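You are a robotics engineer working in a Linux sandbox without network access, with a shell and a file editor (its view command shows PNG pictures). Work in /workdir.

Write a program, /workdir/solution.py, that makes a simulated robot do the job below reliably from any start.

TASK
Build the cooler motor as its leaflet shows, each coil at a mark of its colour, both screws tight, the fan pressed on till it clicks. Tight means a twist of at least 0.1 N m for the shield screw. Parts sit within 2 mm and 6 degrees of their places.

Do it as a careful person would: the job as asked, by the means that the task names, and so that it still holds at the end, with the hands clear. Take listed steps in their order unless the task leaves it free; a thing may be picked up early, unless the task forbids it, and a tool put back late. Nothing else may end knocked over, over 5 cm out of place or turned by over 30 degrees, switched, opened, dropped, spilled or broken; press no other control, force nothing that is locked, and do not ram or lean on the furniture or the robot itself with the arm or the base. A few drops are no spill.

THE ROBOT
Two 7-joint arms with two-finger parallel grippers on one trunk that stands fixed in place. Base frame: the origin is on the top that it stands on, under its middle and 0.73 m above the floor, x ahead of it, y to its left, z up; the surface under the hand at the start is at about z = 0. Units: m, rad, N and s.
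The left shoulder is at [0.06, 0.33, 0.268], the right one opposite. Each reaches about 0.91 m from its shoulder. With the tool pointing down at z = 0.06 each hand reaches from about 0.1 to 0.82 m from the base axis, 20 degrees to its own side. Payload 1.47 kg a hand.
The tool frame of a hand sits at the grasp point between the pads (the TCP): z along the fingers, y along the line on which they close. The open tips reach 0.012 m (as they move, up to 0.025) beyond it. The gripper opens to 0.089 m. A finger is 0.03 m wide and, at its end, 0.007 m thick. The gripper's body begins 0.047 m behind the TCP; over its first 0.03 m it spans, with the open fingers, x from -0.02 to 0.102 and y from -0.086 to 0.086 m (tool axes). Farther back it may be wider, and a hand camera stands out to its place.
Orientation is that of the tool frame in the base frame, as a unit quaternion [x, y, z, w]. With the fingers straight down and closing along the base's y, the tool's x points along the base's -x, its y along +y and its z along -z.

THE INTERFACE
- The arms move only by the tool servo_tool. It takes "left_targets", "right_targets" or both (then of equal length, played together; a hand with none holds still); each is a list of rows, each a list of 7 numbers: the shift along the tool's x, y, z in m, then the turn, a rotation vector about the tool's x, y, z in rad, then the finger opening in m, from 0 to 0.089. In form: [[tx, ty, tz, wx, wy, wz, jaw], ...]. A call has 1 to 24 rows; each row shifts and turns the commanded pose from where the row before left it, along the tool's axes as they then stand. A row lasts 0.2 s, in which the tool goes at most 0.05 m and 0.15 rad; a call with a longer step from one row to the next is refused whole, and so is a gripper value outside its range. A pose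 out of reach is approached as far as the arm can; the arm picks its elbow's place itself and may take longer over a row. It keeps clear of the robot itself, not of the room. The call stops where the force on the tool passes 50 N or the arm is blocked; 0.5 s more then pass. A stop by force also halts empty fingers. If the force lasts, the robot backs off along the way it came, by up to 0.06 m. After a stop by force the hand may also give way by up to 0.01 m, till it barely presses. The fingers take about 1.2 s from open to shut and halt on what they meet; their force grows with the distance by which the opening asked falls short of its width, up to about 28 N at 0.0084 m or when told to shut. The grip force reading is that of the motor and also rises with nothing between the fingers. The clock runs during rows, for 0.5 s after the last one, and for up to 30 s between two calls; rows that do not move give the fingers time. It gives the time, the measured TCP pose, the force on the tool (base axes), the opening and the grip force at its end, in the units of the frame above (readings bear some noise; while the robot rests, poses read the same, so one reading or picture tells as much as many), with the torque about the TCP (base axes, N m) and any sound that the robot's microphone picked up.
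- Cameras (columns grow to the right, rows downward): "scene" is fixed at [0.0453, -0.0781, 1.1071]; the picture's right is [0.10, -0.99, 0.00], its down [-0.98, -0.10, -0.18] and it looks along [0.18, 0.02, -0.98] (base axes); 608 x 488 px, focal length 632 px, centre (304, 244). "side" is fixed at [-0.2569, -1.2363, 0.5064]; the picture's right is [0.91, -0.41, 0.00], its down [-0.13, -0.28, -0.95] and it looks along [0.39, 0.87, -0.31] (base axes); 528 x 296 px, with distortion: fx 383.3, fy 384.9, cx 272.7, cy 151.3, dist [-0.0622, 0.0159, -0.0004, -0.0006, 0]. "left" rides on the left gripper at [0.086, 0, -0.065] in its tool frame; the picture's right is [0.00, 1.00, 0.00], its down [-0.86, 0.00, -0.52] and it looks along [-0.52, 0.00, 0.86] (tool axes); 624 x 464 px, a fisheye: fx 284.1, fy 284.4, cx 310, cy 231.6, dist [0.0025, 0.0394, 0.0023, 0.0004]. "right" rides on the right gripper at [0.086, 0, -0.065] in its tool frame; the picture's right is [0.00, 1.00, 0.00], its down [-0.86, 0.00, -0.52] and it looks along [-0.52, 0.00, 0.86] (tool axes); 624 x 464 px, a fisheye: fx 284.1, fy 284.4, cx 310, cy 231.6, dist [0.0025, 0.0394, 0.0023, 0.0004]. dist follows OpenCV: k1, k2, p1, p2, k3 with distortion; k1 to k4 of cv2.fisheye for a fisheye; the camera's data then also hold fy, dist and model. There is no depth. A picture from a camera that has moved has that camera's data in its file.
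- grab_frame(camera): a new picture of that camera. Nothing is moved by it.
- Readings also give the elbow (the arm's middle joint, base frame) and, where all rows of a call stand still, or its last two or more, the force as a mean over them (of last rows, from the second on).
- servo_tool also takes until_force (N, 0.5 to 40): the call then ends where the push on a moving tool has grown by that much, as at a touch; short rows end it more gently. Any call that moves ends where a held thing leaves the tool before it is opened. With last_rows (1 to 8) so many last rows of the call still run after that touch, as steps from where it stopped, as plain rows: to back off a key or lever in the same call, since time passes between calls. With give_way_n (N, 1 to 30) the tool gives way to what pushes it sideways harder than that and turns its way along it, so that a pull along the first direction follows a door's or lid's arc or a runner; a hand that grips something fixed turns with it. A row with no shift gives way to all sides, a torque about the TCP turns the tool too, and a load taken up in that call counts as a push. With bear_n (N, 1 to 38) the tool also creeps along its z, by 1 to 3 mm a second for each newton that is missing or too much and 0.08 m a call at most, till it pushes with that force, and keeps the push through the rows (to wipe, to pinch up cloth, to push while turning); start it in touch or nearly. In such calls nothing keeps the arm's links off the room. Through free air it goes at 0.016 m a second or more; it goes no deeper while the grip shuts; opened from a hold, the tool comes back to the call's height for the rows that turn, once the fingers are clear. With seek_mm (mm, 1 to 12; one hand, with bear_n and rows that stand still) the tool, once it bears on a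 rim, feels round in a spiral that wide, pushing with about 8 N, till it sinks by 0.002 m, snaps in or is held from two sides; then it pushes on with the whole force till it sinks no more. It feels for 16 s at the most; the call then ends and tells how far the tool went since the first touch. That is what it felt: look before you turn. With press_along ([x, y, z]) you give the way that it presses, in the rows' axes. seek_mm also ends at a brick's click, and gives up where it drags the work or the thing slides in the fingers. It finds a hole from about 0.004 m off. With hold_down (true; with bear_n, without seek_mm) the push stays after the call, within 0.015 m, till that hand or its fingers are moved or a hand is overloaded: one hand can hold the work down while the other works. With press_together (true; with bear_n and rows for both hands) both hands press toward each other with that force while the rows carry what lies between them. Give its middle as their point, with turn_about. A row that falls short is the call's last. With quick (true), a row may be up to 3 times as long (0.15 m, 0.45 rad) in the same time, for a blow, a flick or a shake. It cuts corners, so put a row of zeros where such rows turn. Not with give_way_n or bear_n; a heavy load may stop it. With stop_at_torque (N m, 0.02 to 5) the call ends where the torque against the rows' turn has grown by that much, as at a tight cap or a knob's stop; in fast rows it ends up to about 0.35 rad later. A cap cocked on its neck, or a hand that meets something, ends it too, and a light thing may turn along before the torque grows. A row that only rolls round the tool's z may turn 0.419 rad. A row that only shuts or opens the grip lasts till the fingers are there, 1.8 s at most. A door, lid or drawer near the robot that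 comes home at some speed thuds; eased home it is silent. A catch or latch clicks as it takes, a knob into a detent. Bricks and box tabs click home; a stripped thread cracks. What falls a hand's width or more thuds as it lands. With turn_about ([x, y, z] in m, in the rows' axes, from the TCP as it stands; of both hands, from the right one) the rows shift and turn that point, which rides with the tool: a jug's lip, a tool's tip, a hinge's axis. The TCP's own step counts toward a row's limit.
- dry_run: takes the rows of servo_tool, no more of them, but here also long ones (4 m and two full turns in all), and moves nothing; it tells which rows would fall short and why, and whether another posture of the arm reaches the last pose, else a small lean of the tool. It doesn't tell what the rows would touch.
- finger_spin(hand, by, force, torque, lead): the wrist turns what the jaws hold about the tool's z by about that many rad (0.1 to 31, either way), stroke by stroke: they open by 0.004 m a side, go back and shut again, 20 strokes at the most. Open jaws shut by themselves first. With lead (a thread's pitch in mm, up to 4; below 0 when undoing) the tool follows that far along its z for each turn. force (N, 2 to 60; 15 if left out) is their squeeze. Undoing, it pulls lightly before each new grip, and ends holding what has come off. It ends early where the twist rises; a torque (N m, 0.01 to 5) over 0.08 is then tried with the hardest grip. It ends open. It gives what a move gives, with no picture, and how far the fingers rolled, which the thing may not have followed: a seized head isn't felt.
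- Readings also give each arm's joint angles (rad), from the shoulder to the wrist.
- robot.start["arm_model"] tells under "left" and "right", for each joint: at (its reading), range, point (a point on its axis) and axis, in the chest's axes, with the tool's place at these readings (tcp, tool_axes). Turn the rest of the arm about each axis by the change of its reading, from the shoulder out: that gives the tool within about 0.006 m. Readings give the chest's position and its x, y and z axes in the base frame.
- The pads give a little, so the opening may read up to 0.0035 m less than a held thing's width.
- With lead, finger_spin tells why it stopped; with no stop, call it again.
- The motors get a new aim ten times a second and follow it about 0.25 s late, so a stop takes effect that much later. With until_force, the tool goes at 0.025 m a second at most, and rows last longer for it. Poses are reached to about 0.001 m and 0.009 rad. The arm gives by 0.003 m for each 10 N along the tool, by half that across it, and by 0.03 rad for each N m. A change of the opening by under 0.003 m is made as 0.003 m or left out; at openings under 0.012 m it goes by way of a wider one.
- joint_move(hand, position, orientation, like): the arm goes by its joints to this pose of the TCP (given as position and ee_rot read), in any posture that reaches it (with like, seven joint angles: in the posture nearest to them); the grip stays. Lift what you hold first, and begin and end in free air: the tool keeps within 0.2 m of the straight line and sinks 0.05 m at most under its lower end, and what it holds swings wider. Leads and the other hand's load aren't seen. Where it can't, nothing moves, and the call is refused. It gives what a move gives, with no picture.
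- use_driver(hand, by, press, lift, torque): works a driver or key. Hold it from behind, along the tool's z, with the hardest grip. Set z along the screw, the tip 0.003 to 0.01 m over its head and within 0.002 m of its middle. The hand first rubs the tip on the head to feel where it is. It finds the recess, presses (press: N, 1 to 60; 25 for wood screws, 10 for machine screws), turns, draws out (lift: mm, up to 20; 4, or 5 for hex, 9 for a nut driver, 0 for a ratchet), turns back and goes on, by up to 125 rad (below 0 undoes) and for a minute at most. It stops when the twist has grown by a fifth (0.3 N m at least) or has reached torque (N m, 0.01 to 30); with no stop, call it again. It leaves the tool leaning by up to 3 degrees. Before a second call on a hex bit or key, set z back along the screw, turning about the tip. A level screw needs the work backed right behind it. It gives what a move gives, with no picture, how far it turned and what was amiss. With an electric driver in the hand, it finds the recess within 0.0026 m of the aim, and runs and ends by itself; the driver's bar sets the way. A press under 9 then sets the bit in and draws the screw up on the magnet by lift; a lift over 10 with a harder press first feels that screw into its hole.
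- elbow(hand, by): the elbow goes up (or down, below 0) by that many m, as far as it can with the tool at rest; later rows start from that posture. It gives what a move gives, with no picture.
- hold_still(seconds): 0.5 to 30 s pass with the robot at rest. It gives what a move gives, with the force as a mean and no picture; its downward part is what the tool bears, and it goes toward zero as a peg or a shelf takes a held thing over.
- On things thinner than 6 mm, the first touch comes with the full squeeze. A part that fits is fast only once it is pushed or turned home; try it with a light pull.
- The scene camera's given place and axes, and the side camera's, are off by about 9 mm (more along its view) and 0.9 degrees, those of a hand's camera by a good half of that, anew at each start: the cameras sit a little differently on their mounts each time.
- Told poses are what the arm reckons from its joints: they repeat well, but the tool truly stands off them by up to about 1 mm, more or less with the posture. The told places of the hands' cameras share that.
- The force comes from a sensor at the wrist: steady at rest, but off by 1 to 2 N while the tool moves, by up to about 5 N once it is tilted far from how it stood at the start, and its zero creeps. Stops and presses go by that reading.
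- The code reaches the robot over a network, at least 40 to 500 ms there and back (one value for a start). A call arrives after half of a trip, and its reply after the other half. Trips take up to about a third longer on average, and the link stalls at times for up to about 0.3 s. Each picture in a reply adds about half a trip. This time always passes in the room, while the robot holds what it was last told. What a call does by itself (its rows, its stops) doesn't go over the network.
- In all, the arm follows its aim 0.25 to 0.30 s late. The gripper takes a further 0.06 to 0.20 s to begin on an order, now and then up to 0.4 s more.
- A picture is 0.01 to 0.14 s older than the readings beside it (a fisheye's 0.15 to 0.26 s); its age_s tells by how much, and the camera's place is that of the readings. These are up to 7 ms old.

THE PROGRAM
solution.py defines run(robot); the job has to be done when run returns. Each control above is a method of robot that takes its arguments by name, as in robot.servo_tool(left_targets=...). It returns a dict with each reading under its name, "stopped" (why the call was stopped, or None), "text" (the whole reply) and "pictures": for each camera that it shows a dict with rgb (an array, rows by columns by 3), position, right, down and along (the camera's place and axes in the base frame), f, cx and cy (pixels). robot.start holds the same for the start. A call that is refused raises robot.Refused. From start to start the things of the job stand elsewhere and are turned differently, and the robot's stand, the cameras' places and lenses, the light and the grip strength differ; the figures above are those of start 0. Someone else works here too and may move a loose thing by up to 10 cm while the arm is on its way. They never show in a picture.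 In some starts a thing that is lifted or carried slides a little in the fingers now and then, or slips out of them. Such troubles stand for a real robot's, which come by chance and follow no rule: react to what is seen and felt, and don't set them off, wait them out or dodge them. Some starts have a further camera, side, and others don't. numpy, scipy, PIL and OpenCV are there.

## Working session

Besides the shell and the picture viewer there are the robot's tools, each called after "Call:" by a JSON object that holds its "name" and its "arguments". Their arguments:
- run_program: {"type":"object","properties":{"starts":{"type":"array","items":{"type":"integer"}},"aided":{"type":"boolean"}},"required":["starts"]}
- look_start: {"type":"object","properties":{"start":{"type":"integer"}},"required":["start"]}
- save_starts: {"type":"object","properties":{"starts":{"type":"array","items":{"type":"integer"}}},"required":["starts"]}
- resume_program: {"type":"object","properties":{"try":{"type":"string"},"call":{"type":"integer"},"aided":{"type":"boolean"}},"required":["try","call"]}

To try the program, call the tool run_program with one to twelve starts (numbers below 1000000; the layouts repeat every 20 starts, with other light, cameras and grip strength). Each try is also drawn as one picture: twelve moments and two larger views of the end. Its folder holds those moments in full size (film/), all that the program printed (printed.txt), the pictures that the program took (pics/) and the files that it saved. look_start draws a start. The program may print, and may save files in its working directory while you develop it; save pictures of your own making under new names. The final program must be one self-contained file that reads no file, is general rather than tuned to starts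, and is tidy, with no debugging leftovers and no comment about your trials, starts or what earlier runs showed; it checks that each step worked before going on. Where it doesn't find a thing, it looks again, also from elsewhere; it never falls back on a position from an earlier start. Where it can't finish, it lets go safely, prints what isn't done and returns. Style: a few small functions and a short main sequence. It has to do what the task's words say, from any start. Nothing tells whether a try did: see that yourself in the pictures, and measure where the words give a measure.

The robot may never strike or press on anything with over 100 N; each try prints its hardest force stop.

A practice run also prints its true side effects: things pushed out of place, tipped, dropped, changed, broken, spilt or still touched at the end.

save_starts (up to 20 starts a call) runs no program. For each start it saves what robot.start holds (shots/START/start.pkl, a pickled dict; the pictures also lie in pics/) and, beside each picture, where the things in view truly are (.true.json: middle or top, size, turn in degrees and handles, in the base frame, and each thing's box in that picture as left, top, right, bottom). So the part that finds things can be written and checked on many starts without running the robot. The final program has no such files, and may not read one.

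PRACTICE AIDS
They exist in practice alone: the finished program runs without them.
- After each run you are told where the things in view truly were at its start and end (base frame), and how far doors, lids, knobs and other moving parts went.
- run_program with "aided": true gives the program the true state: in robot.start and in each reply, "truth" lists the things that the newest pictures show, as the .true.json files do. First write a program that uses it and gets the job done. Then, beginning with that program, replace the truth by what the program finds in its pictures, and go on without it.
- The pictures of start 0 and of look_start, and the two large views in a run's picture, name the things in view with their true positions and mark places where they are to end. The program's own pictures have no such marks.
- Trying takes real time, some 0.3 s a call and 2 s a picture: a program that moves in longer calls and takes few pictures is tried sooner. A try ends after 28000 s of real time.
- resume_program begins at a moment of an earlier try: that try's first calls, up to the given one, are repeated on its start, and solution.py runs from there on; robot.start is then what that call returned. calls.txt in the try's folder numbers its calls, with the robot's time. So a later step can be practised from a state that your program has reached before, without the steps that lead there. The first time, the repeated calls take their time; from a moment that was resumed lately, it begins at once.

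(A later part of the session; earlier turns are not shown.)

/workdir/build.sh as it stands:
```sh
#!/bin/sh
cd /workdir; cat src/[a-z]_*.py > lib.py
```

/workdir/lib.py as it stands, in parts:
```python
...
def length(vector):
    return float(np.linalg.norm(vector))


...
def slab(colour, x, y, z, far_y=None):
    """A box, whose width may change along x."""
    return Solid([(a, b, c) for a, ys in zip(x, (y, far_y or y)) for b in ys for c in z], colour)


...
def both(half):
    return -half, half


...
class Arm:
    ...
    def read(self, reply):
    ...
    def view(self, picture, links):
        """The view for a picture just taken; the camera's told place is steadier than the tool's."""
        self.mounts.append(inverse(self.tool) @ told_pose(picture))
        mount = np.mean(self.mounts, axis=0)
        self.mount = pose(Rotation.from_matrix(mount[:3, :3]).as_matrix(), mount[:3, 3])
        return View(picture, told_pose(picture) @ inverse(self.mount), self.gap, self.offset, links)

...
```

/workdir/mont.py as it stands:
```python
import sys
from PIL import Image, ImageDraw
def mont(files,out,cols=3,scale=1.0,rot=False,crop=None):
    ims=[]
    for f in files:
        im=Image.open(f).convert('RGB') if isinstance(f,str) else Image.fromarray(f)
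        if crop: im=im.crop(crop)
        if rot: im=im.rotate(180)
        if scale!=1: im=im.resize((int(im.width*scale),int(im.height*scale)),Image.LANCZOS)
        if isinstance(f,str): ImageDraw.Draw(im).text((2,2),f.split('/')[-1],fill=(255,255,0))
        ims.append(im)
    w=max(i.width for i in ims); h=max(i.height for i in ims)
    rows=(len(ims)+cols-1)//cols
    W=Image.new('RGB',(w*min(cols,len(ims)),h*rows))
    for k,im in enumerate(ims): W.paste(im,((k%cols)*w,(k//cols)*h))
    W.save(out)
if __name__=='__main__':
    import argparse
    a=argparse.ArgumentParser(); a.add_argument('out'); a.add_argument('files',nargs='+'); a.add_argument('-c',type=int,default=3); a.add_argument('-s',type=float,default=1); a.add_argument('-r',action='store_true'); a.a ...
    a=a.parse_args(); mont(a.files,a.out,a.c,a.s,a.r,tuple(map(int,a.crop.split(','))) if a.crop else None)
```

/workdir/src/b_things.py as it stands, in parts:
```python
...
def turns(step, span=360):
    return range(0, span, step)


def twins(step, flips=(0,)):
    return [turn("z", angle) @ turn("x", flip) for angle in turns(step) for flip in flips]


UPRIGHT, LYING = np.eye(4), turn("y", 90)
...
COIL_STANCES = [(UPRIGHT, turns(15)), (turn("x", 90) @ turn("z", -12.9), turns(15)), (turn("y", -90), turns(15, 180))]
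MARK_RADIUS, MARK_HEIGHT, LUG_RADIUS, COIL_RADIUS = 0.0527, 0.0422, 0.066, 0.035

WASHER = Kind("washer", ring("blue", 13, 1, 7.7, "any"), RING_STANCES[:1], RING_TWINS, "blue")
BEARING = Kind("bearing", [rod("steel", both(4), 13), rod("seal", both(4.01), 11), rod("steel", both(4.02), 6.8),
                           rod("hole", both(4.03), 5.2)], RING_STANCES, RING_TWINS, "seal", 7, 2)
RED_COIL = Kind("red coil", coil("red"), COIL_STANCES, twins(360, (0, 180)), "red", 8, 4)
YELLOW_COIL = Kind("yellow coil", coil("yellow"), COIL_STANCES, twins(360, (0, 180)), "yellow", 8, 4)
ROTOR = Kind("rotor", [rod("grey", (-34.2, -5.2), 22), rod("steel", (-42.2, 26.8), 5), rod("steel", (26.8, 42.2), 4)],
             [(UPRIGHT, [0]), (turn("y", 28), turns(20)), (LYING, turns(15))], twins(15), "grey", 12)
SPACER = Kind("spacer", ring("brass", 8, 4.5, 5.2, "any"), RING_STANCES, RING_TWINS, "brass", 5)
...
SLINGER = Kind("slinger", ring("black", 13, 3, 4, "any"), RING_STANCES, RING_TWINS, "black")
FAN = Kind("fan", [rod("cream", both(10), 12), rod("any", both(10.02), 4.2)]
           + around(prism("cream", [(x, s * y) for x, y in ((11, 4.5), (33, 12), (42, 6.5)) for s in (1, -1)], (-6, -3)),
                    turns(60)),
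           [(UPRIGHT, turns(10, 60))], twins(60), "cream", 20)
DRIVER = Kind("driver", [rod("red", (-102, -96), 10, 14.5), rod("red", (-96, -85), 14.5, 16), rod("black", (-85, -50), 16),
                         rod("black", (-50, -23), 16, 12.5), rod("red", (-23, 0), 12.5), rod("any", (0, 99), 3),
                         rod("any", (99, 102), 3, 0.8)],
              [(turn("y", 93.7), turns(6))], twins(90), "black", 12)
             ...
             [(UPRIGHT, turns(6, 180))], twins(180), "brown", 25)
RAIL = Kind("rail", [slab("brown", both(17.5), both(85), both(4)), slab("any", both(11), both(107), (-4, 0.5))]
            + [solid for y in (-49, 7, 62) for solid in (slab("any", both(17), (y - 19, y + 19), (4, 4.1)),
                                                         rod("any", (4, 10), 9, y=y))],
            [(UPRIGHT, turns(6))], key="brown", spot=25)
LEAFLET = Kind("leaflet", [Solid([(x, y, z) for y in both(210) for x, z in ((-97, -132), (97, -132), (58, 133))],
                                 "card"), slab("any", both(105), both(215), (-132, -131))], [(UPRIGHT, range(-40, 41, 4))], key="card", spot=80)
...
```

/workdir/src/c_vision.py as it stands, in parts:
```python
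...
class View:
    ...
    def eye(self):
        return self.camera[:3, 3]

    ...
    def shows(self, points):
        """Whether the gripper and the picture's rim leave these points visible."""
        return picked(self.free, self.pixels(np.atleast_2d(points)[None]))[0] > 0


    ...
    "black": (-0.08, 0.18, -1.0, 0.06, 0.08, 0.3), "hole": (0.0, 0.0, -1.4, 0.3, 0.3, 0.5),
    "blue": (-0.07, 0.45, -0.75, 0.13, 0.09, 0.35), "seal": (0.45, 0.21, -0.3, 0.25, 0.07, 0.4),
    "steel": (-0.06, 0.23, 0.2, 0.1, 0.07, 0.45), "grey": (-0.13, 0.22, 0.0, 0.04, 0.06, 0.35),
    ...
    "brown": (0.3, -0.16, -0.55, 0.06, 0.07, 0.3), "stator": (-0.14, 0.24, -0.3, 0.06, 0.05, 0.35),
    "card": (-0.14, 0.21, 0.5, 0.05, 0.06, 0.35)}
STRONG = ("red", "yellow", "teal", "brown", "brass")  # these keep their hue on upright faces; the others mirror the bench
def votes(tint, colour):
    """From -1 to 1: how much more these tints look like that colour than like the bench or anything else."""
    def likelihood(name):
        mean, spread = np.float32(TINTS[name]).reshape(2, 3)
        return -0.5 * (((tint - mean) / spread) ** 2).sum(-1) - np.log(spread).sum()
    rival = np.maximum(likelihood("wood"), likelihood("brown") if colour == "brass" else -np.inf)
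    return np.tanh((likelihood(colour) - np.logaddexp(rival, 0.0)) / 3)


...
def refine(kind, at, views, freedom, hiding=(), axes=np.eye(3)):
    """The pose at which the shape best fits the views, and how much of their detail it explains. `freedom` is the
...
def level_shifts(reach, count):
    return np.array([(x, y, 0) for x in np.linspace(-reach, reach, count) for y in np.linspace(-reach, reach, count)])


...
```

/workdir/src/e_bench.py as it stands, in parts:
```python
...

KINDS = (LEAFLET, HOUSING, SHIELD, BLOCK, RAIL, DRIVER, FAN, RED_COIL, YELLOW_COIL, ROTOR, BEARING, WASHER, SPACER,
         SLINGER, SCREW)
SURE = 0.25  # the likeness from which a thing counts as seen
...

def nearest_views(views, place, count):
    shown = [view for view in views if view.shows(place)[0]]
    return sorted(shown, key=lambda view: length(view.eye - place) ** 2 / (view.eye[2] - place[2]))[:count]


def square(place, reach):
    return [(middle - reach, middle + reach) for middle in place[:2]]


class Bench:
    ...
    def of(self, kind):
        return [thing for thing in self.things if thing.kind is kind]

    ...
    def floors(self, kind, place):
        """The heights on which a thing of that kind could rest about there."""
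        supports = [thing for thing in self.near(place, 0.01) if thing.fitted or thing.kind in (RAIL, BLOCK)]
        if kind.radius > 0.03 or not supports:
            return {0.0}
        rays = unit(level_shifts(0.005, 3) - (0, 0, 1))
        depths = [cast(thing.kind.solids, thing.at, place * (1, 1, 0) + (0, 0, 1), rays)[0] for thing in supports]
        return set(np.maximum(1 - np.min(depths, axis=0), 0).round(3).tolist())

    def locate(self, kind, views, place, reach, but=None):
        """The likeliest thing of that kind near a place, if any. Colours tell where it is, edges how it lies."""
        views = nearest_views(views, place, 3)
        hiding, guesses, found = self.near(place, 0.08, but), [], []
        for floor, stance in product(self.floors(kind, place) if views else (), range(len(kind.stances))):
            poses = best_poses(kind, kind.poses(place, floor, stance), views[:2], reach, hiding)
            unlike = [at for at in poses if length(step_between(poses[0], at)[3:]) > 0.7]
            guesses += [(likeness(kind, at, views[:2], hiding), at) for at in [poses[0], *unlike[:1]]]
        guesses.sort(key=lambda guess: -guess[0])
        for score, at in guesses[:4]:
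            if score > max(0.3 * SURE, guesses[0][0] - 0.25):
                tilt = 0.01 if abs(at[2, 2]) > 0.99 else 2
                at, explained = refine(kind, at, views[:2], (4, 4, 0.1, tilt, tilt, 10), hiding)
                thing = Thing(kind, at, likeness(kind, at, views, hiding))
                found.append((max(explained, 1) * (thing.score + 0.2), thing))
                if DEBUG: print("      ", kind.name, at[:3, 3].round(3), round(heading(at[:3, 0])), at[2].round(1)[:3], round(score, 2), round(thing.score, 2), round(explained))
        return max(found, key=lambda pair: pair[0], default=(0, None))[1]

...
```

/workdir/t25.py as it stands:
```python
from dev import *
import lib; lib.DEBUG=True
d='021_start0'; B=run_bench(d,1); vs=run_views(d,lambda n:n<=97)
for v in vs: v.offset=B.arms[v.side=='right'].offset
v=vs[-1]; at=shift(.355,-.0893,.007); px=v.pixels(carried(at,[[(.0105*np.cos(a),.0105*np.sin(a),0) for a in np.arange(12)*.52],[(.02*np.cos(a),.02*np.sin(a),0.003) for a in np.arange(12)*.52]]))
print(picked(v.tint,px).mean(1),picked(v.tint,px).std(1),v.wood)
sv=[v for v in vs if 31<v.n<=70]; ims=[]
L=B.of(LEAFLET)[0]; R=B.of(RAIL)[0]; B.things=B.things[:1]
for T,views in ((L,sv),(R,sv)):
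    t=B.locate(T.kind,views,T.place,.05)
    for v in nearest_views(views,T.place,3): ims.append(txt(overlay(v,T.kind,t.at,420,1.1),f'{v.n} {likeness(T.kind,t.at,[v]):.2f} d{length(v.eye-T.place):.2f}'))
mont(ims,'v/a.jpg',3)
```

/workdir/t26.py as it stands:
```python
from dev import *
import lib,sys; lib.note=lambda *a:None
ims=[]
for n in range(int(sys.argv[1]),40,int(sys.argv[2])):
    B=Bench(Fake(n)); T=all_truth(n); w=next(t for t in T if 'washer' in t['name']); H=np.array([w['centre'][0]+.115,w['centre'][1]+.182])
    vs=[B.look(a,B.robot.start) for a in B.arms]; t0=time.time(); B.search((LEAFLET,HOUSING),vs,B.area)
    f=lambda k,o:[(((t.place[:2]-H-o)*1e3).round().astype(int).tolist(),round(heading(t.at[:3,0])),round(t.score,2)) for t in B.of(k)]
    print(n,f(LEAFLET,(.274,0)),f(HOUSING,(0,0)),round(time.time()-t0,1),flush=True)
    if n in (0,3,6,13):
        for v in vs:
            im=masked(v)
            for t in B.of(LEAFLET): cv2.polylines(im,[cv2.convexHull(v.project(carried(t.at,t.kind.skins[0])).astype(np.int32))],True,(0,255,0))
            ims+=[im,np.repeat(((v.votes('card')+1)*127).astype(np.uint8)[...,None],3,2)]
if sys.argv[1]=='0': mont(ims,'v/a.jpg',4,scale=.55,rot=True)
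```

View /workdir/v/a.jpg

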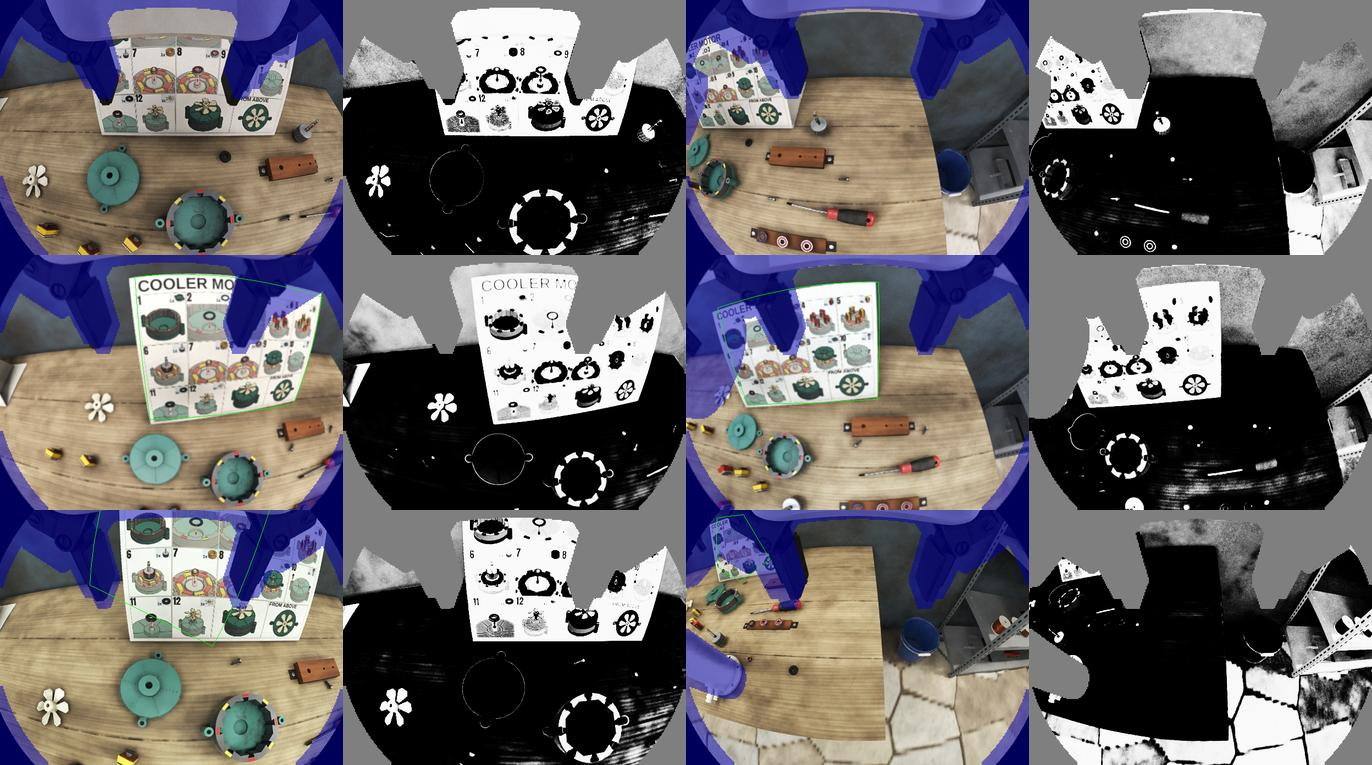

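```bash
cd /workdir && python - <<'E'
s=open('src/c_vision.py').read()
s=s.replace('"card": (-0.14, 0.21, 0.5, 0.05, 0.06, 0.35)','"card": (-0.14, 0.21, 0.5, 0.05, 0.06, 0.22)')
s=s.replace('''    return np.tanh((likelihood(colour) - np.logaddexp(rival, 0.0)) / 3)''','''    vote = np.tanh((likelihood(colour) - np.logaddexp(rival, 0.0)) / 3)
    return cv2.morphologyEx(vote, cv2.MORPH_CLOSE, np.ones((21, 21))) if colour == "card" else vote  # over its drawings''')
s=s.replace('"blue": (-0.07, 0.45, -0.75, 0.13, 0.09, 0.35)','"blue": (-0.1, 0.45, -1.0, 0.12, 0.09, 0.6)')
open('src/c_vision.py','w').write(s)
s=open('src/e_bench.py').read()
a=s.index('def nearest_views'); b=s.index('def square')
s=s[:a]+'''def best_views(views, place, radius, count):
    """The views that show most of what lies round a place, from nearest by."""
    def poorness(view):
        shown = view.shows(place + level_shifts(0.6 * radius, 3)).mean()
        return (length(view.eye - place) ** 2 + 4 * radius ** 2) / (view.eye[2] * shown ** 2 + 1e-9)
    return [view for view in sorted(views, key=poorness)[:count] if poorness(view) < 100]


'''+s[b:]
s=s.replace('''        views = nearest_views(views, place, 3)
''','''        views = best_views(views, place, kind.radius, 3)
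''')
s=s.replace('''                at, explained = refine(kind, at, views[:2], (4, 4, 0.1, tilt, tilt, 10), hiding)
''','''                for _ in range(3 if kind.radius > 0.1 else 1):
                    at, explained = refine(kind, at, views[:2], (4, 4, 0.1, tilt, tilt, 10), hiding)
''')
open('src/e_bench.py','w').write(s)
s=open('src/b_things.py').read()
a=s.index('            + [solid for y in (-49, 7, 62)'); b=s.index('LEAFLET = ')
s=s[:a]+'''            + [slab("any", both(13), both(76), (4, 4.1)), slab("any", both(9), both(71), (4, 10))],
            [(UPRIGHT, turns(6, 180))], twins(180), "brown", 25)
'''+s[b:]
open('src/b_things.py','w').write(s)
E
./build.sh; sed -i 's/nearest_views(views,T.place,3)/best_views(views,T.place,T.kind.radius,3)/' t25.py; (OMP_NUM_THREADS=1 python t26.py 0 2 > v/o1.txt 2>&1 & OMP_NUM_THREADS=1 python t26.py 1 2 > v/o2.txt 2>&1; wait); paste v/o1.txt v/o2.txt; OMP_NUM_THREADS=1 python t25.py
```

```text
0 [([-3, 10], 0, 0.82)] [([1, 5], 1, 0.29)] 9.0	1 [([6, -6], 0, 0.82)] [([7, -4], 0, 0.6)] 10.2
2 [([11, 5], 0, 0.86)] [([-1, -2], 0, 0.73)] 8.5	3 [([-24, -14], 4, 0.86)] [([-2, 1], 0, 0.74)] 11.4
4 [([6, -8], 1, 0.84)] [([3, -9], 0, 0.57)] 10.8	5 [([-5, -5], -1, 0.8)] [([-4, -2], 0, 0.61)] 9.3
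6 [([9, 3], 2, 0.76)] [([0, -2], 0, 0.37)] 9.0	7 [([-4, -9], -2, 0.8)] [([-5, -4], -1, 0.53)] 9.3
8 [([6, 4], 0, 0.83)] [([0, -7], 1, 0.58)] 13.6	9 [([6, 1], -1, 0.85)] [([4, 4], 0, 0.71)] 10.9
10 [([1, 7], 1, 0.84)] [([3, 7], 0, 0.44)] 13.2	11 [([7, 3], 0, 0.81)] [([5, 4], 0, 0.5)] 11.1
12 [([11, -5], 1, 0.84)] [([0, 3], 0, 0.46)] 14.1	13 [([0, -1], 0, 0.8)] [([5, 2], 4, 0.31)] 10.5
14 [([6, -4], 0, 0.89)] [([-1, -1], 177, 0.62)] 12.5	15 [([11, 2], 0, 0.86)] [([2, 5], -1, 0.67)] 11.7
16 [([1, -3], 0, 0.81)] [([0, -1], 0, 0.59)] 9.5	17 [([9, -5], 0, 0.86)] [([-2, -3], 0, 0.75)] 14.3
18 [([2, -6], -1, 0.76)] [([5, 0], 0, 0.46)] 14.3	19 [([13, 3], 0, 0.86)] [([8, -3], 0, 0.7)] 11.7
20 [([-6, -3], 0, 0.81)] [([-4, -3], 0, 0.48)] 9.7	21 [([9, -1], 0, 0.79)] [([4, -2], 175, 0.43)] 11.3
22 [([7, 1], 1, 0.92)] [([3, 0], 0, 0.69)] 9.3	23 [([-14, -19], 5, 0.8)] [([1, 1], -1, 0.71)] 15.7
24 [([7, 0], 0, 0.81)] [([-1, 1], 0, 0.53)] 13.1	25 [([13, 8], 1, 0.8)] [([1, -4], 0, 0.52)] 8.6
26 [([15, 7], 0, 0.83)] [([2, -1], 0, 0.59)] 11.1	27 [([11, 5], 0, 0.83)] [([0, 3], 0, 0.78)] 13.6
28 [([8, 11], 4, 0.83)] [([-5, -1], 0, 0.67)] 9.7	29 [([9, 12], 1, 0.84)] [([6, 9], 0, 0.77)] 6.4
30 [([11, -4], 0, 0.81)] [([1, -5], 1, 0.63)] 14.5	31 [([7, 1], 0, 0.84)] [([-6, -4], 0, 0.73)] 16.2
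32 [([-4, 0], 0, 0.87)] [([-10, -6], 0, 0.47)] 18.1	33 [([-6, -13], 0, 0.73)] [([-5, -2], 0, 0.45)] 11.1
34 [([10, 6], 0, 0.81)] [([5, -1], 0, 0.42)] 11.3	35 [([11, 10], 1, 0.83)] [([2, -2], 0, 0.54)] 11.8
36 [([0, -1], 0, 0.87)] [([1, 3], -1, 0.66)] 14.4	37 [([5, -5], 0, 0.83)] [([-3, 8], 0, 0.44)] 11.8
38 [([-12, -8], 2, 0.85)] [([-6, -2], 0, 0.76)] 10.7	39 [([3, 1], 0, 0.84)] [([5, -10], 1, 0.49)] 18.0
[[-0.2176  0.4476 -1.896 ]
 [-0.4792  0.166  -1.076 ]] [[0.0656 0.0949 0.1748]
 [0.0802 0.0143 0.209 ]] [162.001 140.001 108.001]
       leaflet [ 0.626 -0.09   0.132] 0 [0. 0. 1.] 0.81 0.84 2950
       rail [ 0.241 -0.333  0.003] 0 [ 0. -0.  1.] 0.26 0.29 3452
```

```bash
cd /workdir && python - <<'E'
s=open('src/b_things.py').read()
a=s.index('            + [slab("any", both(13), both(76)'); b=s.index('LEAFLET = ')
s=s[:a]+'''            + [slab("brown", both(9), both(71), (4, 10))],
            [(UPRIGHT, turns(6, 180))], twins(180), "brown", 25)
'''+s[b:]
s=s.replace('''(-4, 0.5))]
            + [slab("brown", both(9), both(71), (4, 10))],
            [(UPRIGHT''','''(-4, 0.5)),
                     slab("brown", both(9), both(71), (4, 10))], [(UPRIGHT''')
s=s.replace('MARK_RADIUS, MARK_HEIGHT, LUG_RADIUS, COIL_RADIUS = 0.0527, 0.0422, 0.066, 0.035','MARK_RADIUS, MARK_HEIGHT, LUG_RADIUS, COIL_RADIUS, PEG_HEIGHT = 0.0527, 0.0422, 0.066, 0.035, 0.014')
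open('src/b_things.py','w').write(s)
s=open('src/e_bench.py').read()
s=s.replace('''BLOCK, RAIL, DRIVER, FAN, RED_COIL, YELLOW_COIL, ROTOR, BEARING, WASHER, SPACER,
         SLINGER''','''BLOCK, DRIVER, FAN, RED_COIL, YELLOW_COIL, ROTOR, BEARING, WASHER, RAIL, SPACER,
         SLINGER''')
s=s.replace('''        if kind.radius > 0.03 or not supports:
            return {0.0}
''','''        if kind.radius > 0.03 or not supports:
            return {0.0, PEG_HEIGHT} if kind in (WASHER, BEARING) and not self.of(RAIL) else {0.0}
''')
open('src/e_bench.py','w').write(s)
from PIL import Image
import glob
from mont import mont
mont([f for f in ['start0/pics/000_side.png']+sorted(glob.glob('shots/*/pics/*side.png'))[1:4]],'v/a.jpg',2,scale=1.4)
E
./build.sh
```

```text
(no output)
```

View /workdir/v/a.jpg

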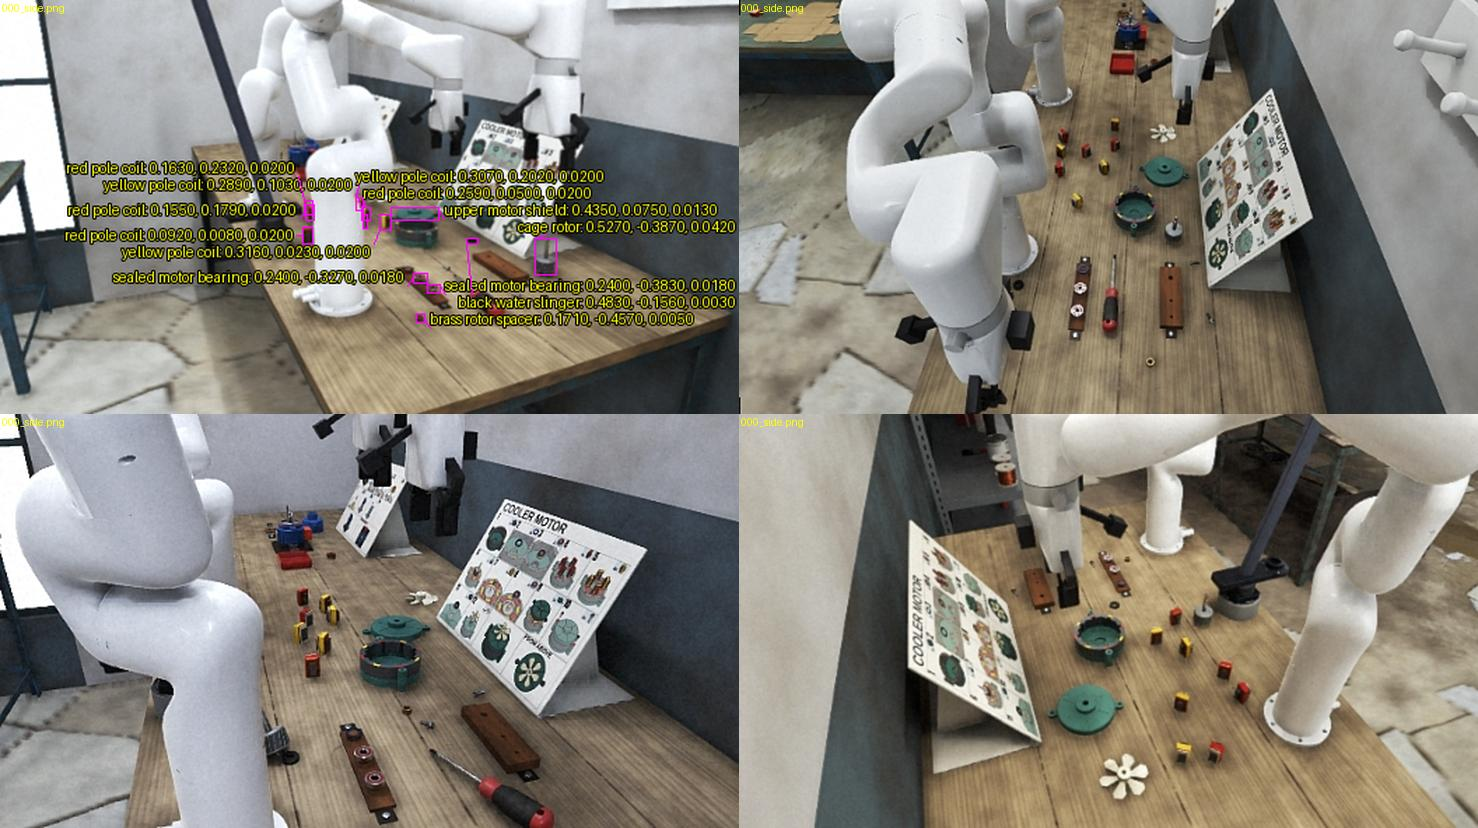

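```bash
cd /workdir; wc -l src/*.py xdev.py dev.py; ls runs | tail -5
```

```text
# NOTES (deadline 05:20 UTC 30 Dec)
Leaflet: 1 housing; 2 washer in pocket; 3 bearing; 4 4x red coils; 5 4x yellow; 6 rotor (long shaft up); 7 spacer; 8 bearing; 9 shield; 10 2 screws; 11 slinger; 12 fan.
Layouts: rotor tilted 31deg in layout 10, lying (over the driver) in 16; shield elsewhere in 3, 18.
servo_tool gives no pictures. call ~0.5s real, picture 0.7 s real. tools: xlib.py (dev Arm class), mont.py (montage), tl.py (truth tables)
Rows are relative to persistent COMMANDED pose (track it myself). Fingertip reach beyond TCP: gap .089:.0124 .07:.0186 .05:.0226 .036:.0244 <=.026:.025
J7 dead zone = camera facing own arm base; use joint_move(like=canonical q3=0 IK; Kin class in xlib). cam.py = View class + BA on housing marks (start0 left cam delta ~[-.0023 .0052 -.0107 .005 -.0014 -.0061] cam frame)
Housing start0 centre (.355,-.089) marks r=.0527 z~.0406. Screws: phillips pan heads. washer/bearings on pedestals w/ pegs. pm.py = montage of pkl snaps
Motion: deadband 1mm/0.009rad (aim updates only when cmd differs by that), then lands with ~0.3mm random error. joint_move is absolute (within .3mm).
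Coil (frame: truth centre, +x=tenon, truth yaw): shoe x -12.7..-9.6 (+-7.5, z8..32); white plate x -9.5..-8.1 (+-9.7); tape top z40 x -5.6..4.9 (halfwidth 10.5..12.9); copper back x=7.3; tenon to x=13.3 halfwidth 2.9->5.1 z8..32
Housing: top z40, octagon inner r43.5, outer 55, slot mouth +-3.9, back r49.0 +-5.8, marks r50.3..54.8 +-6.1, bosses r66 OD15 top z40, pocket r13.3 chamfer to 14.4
WORKED (aided): washer: tips z13, grip, touch floor (z10) over pocket, open -> seats at z5..7. coil: radial grip tips z33 offset -1mm (gap reads .0165), TCP at r=.0341, lower to TCP z .075, open to .024 -> falls to z10..50 (centre r=.035).
Housing is LOOSE (slides at ~9N). Canonical posture can't reach r<~0.2 from own base (q4 limit), max r~0.72.
  175 src/a_geometry.py
  128 src/b_things.py
  277 src/c_vision.py
  155 src/d_arm.py
  172 src/e_bench.py
  232 src/f_moves.py
  182 src/g_handling.py
  100 src/h_fitting.py
  141 src/i_driving.py
   40 src/z_main.py
   91 xdev.py
   63 dev.py
 1756 total
020_start13
020_start16
020_start2
020_start3
021_start0
```

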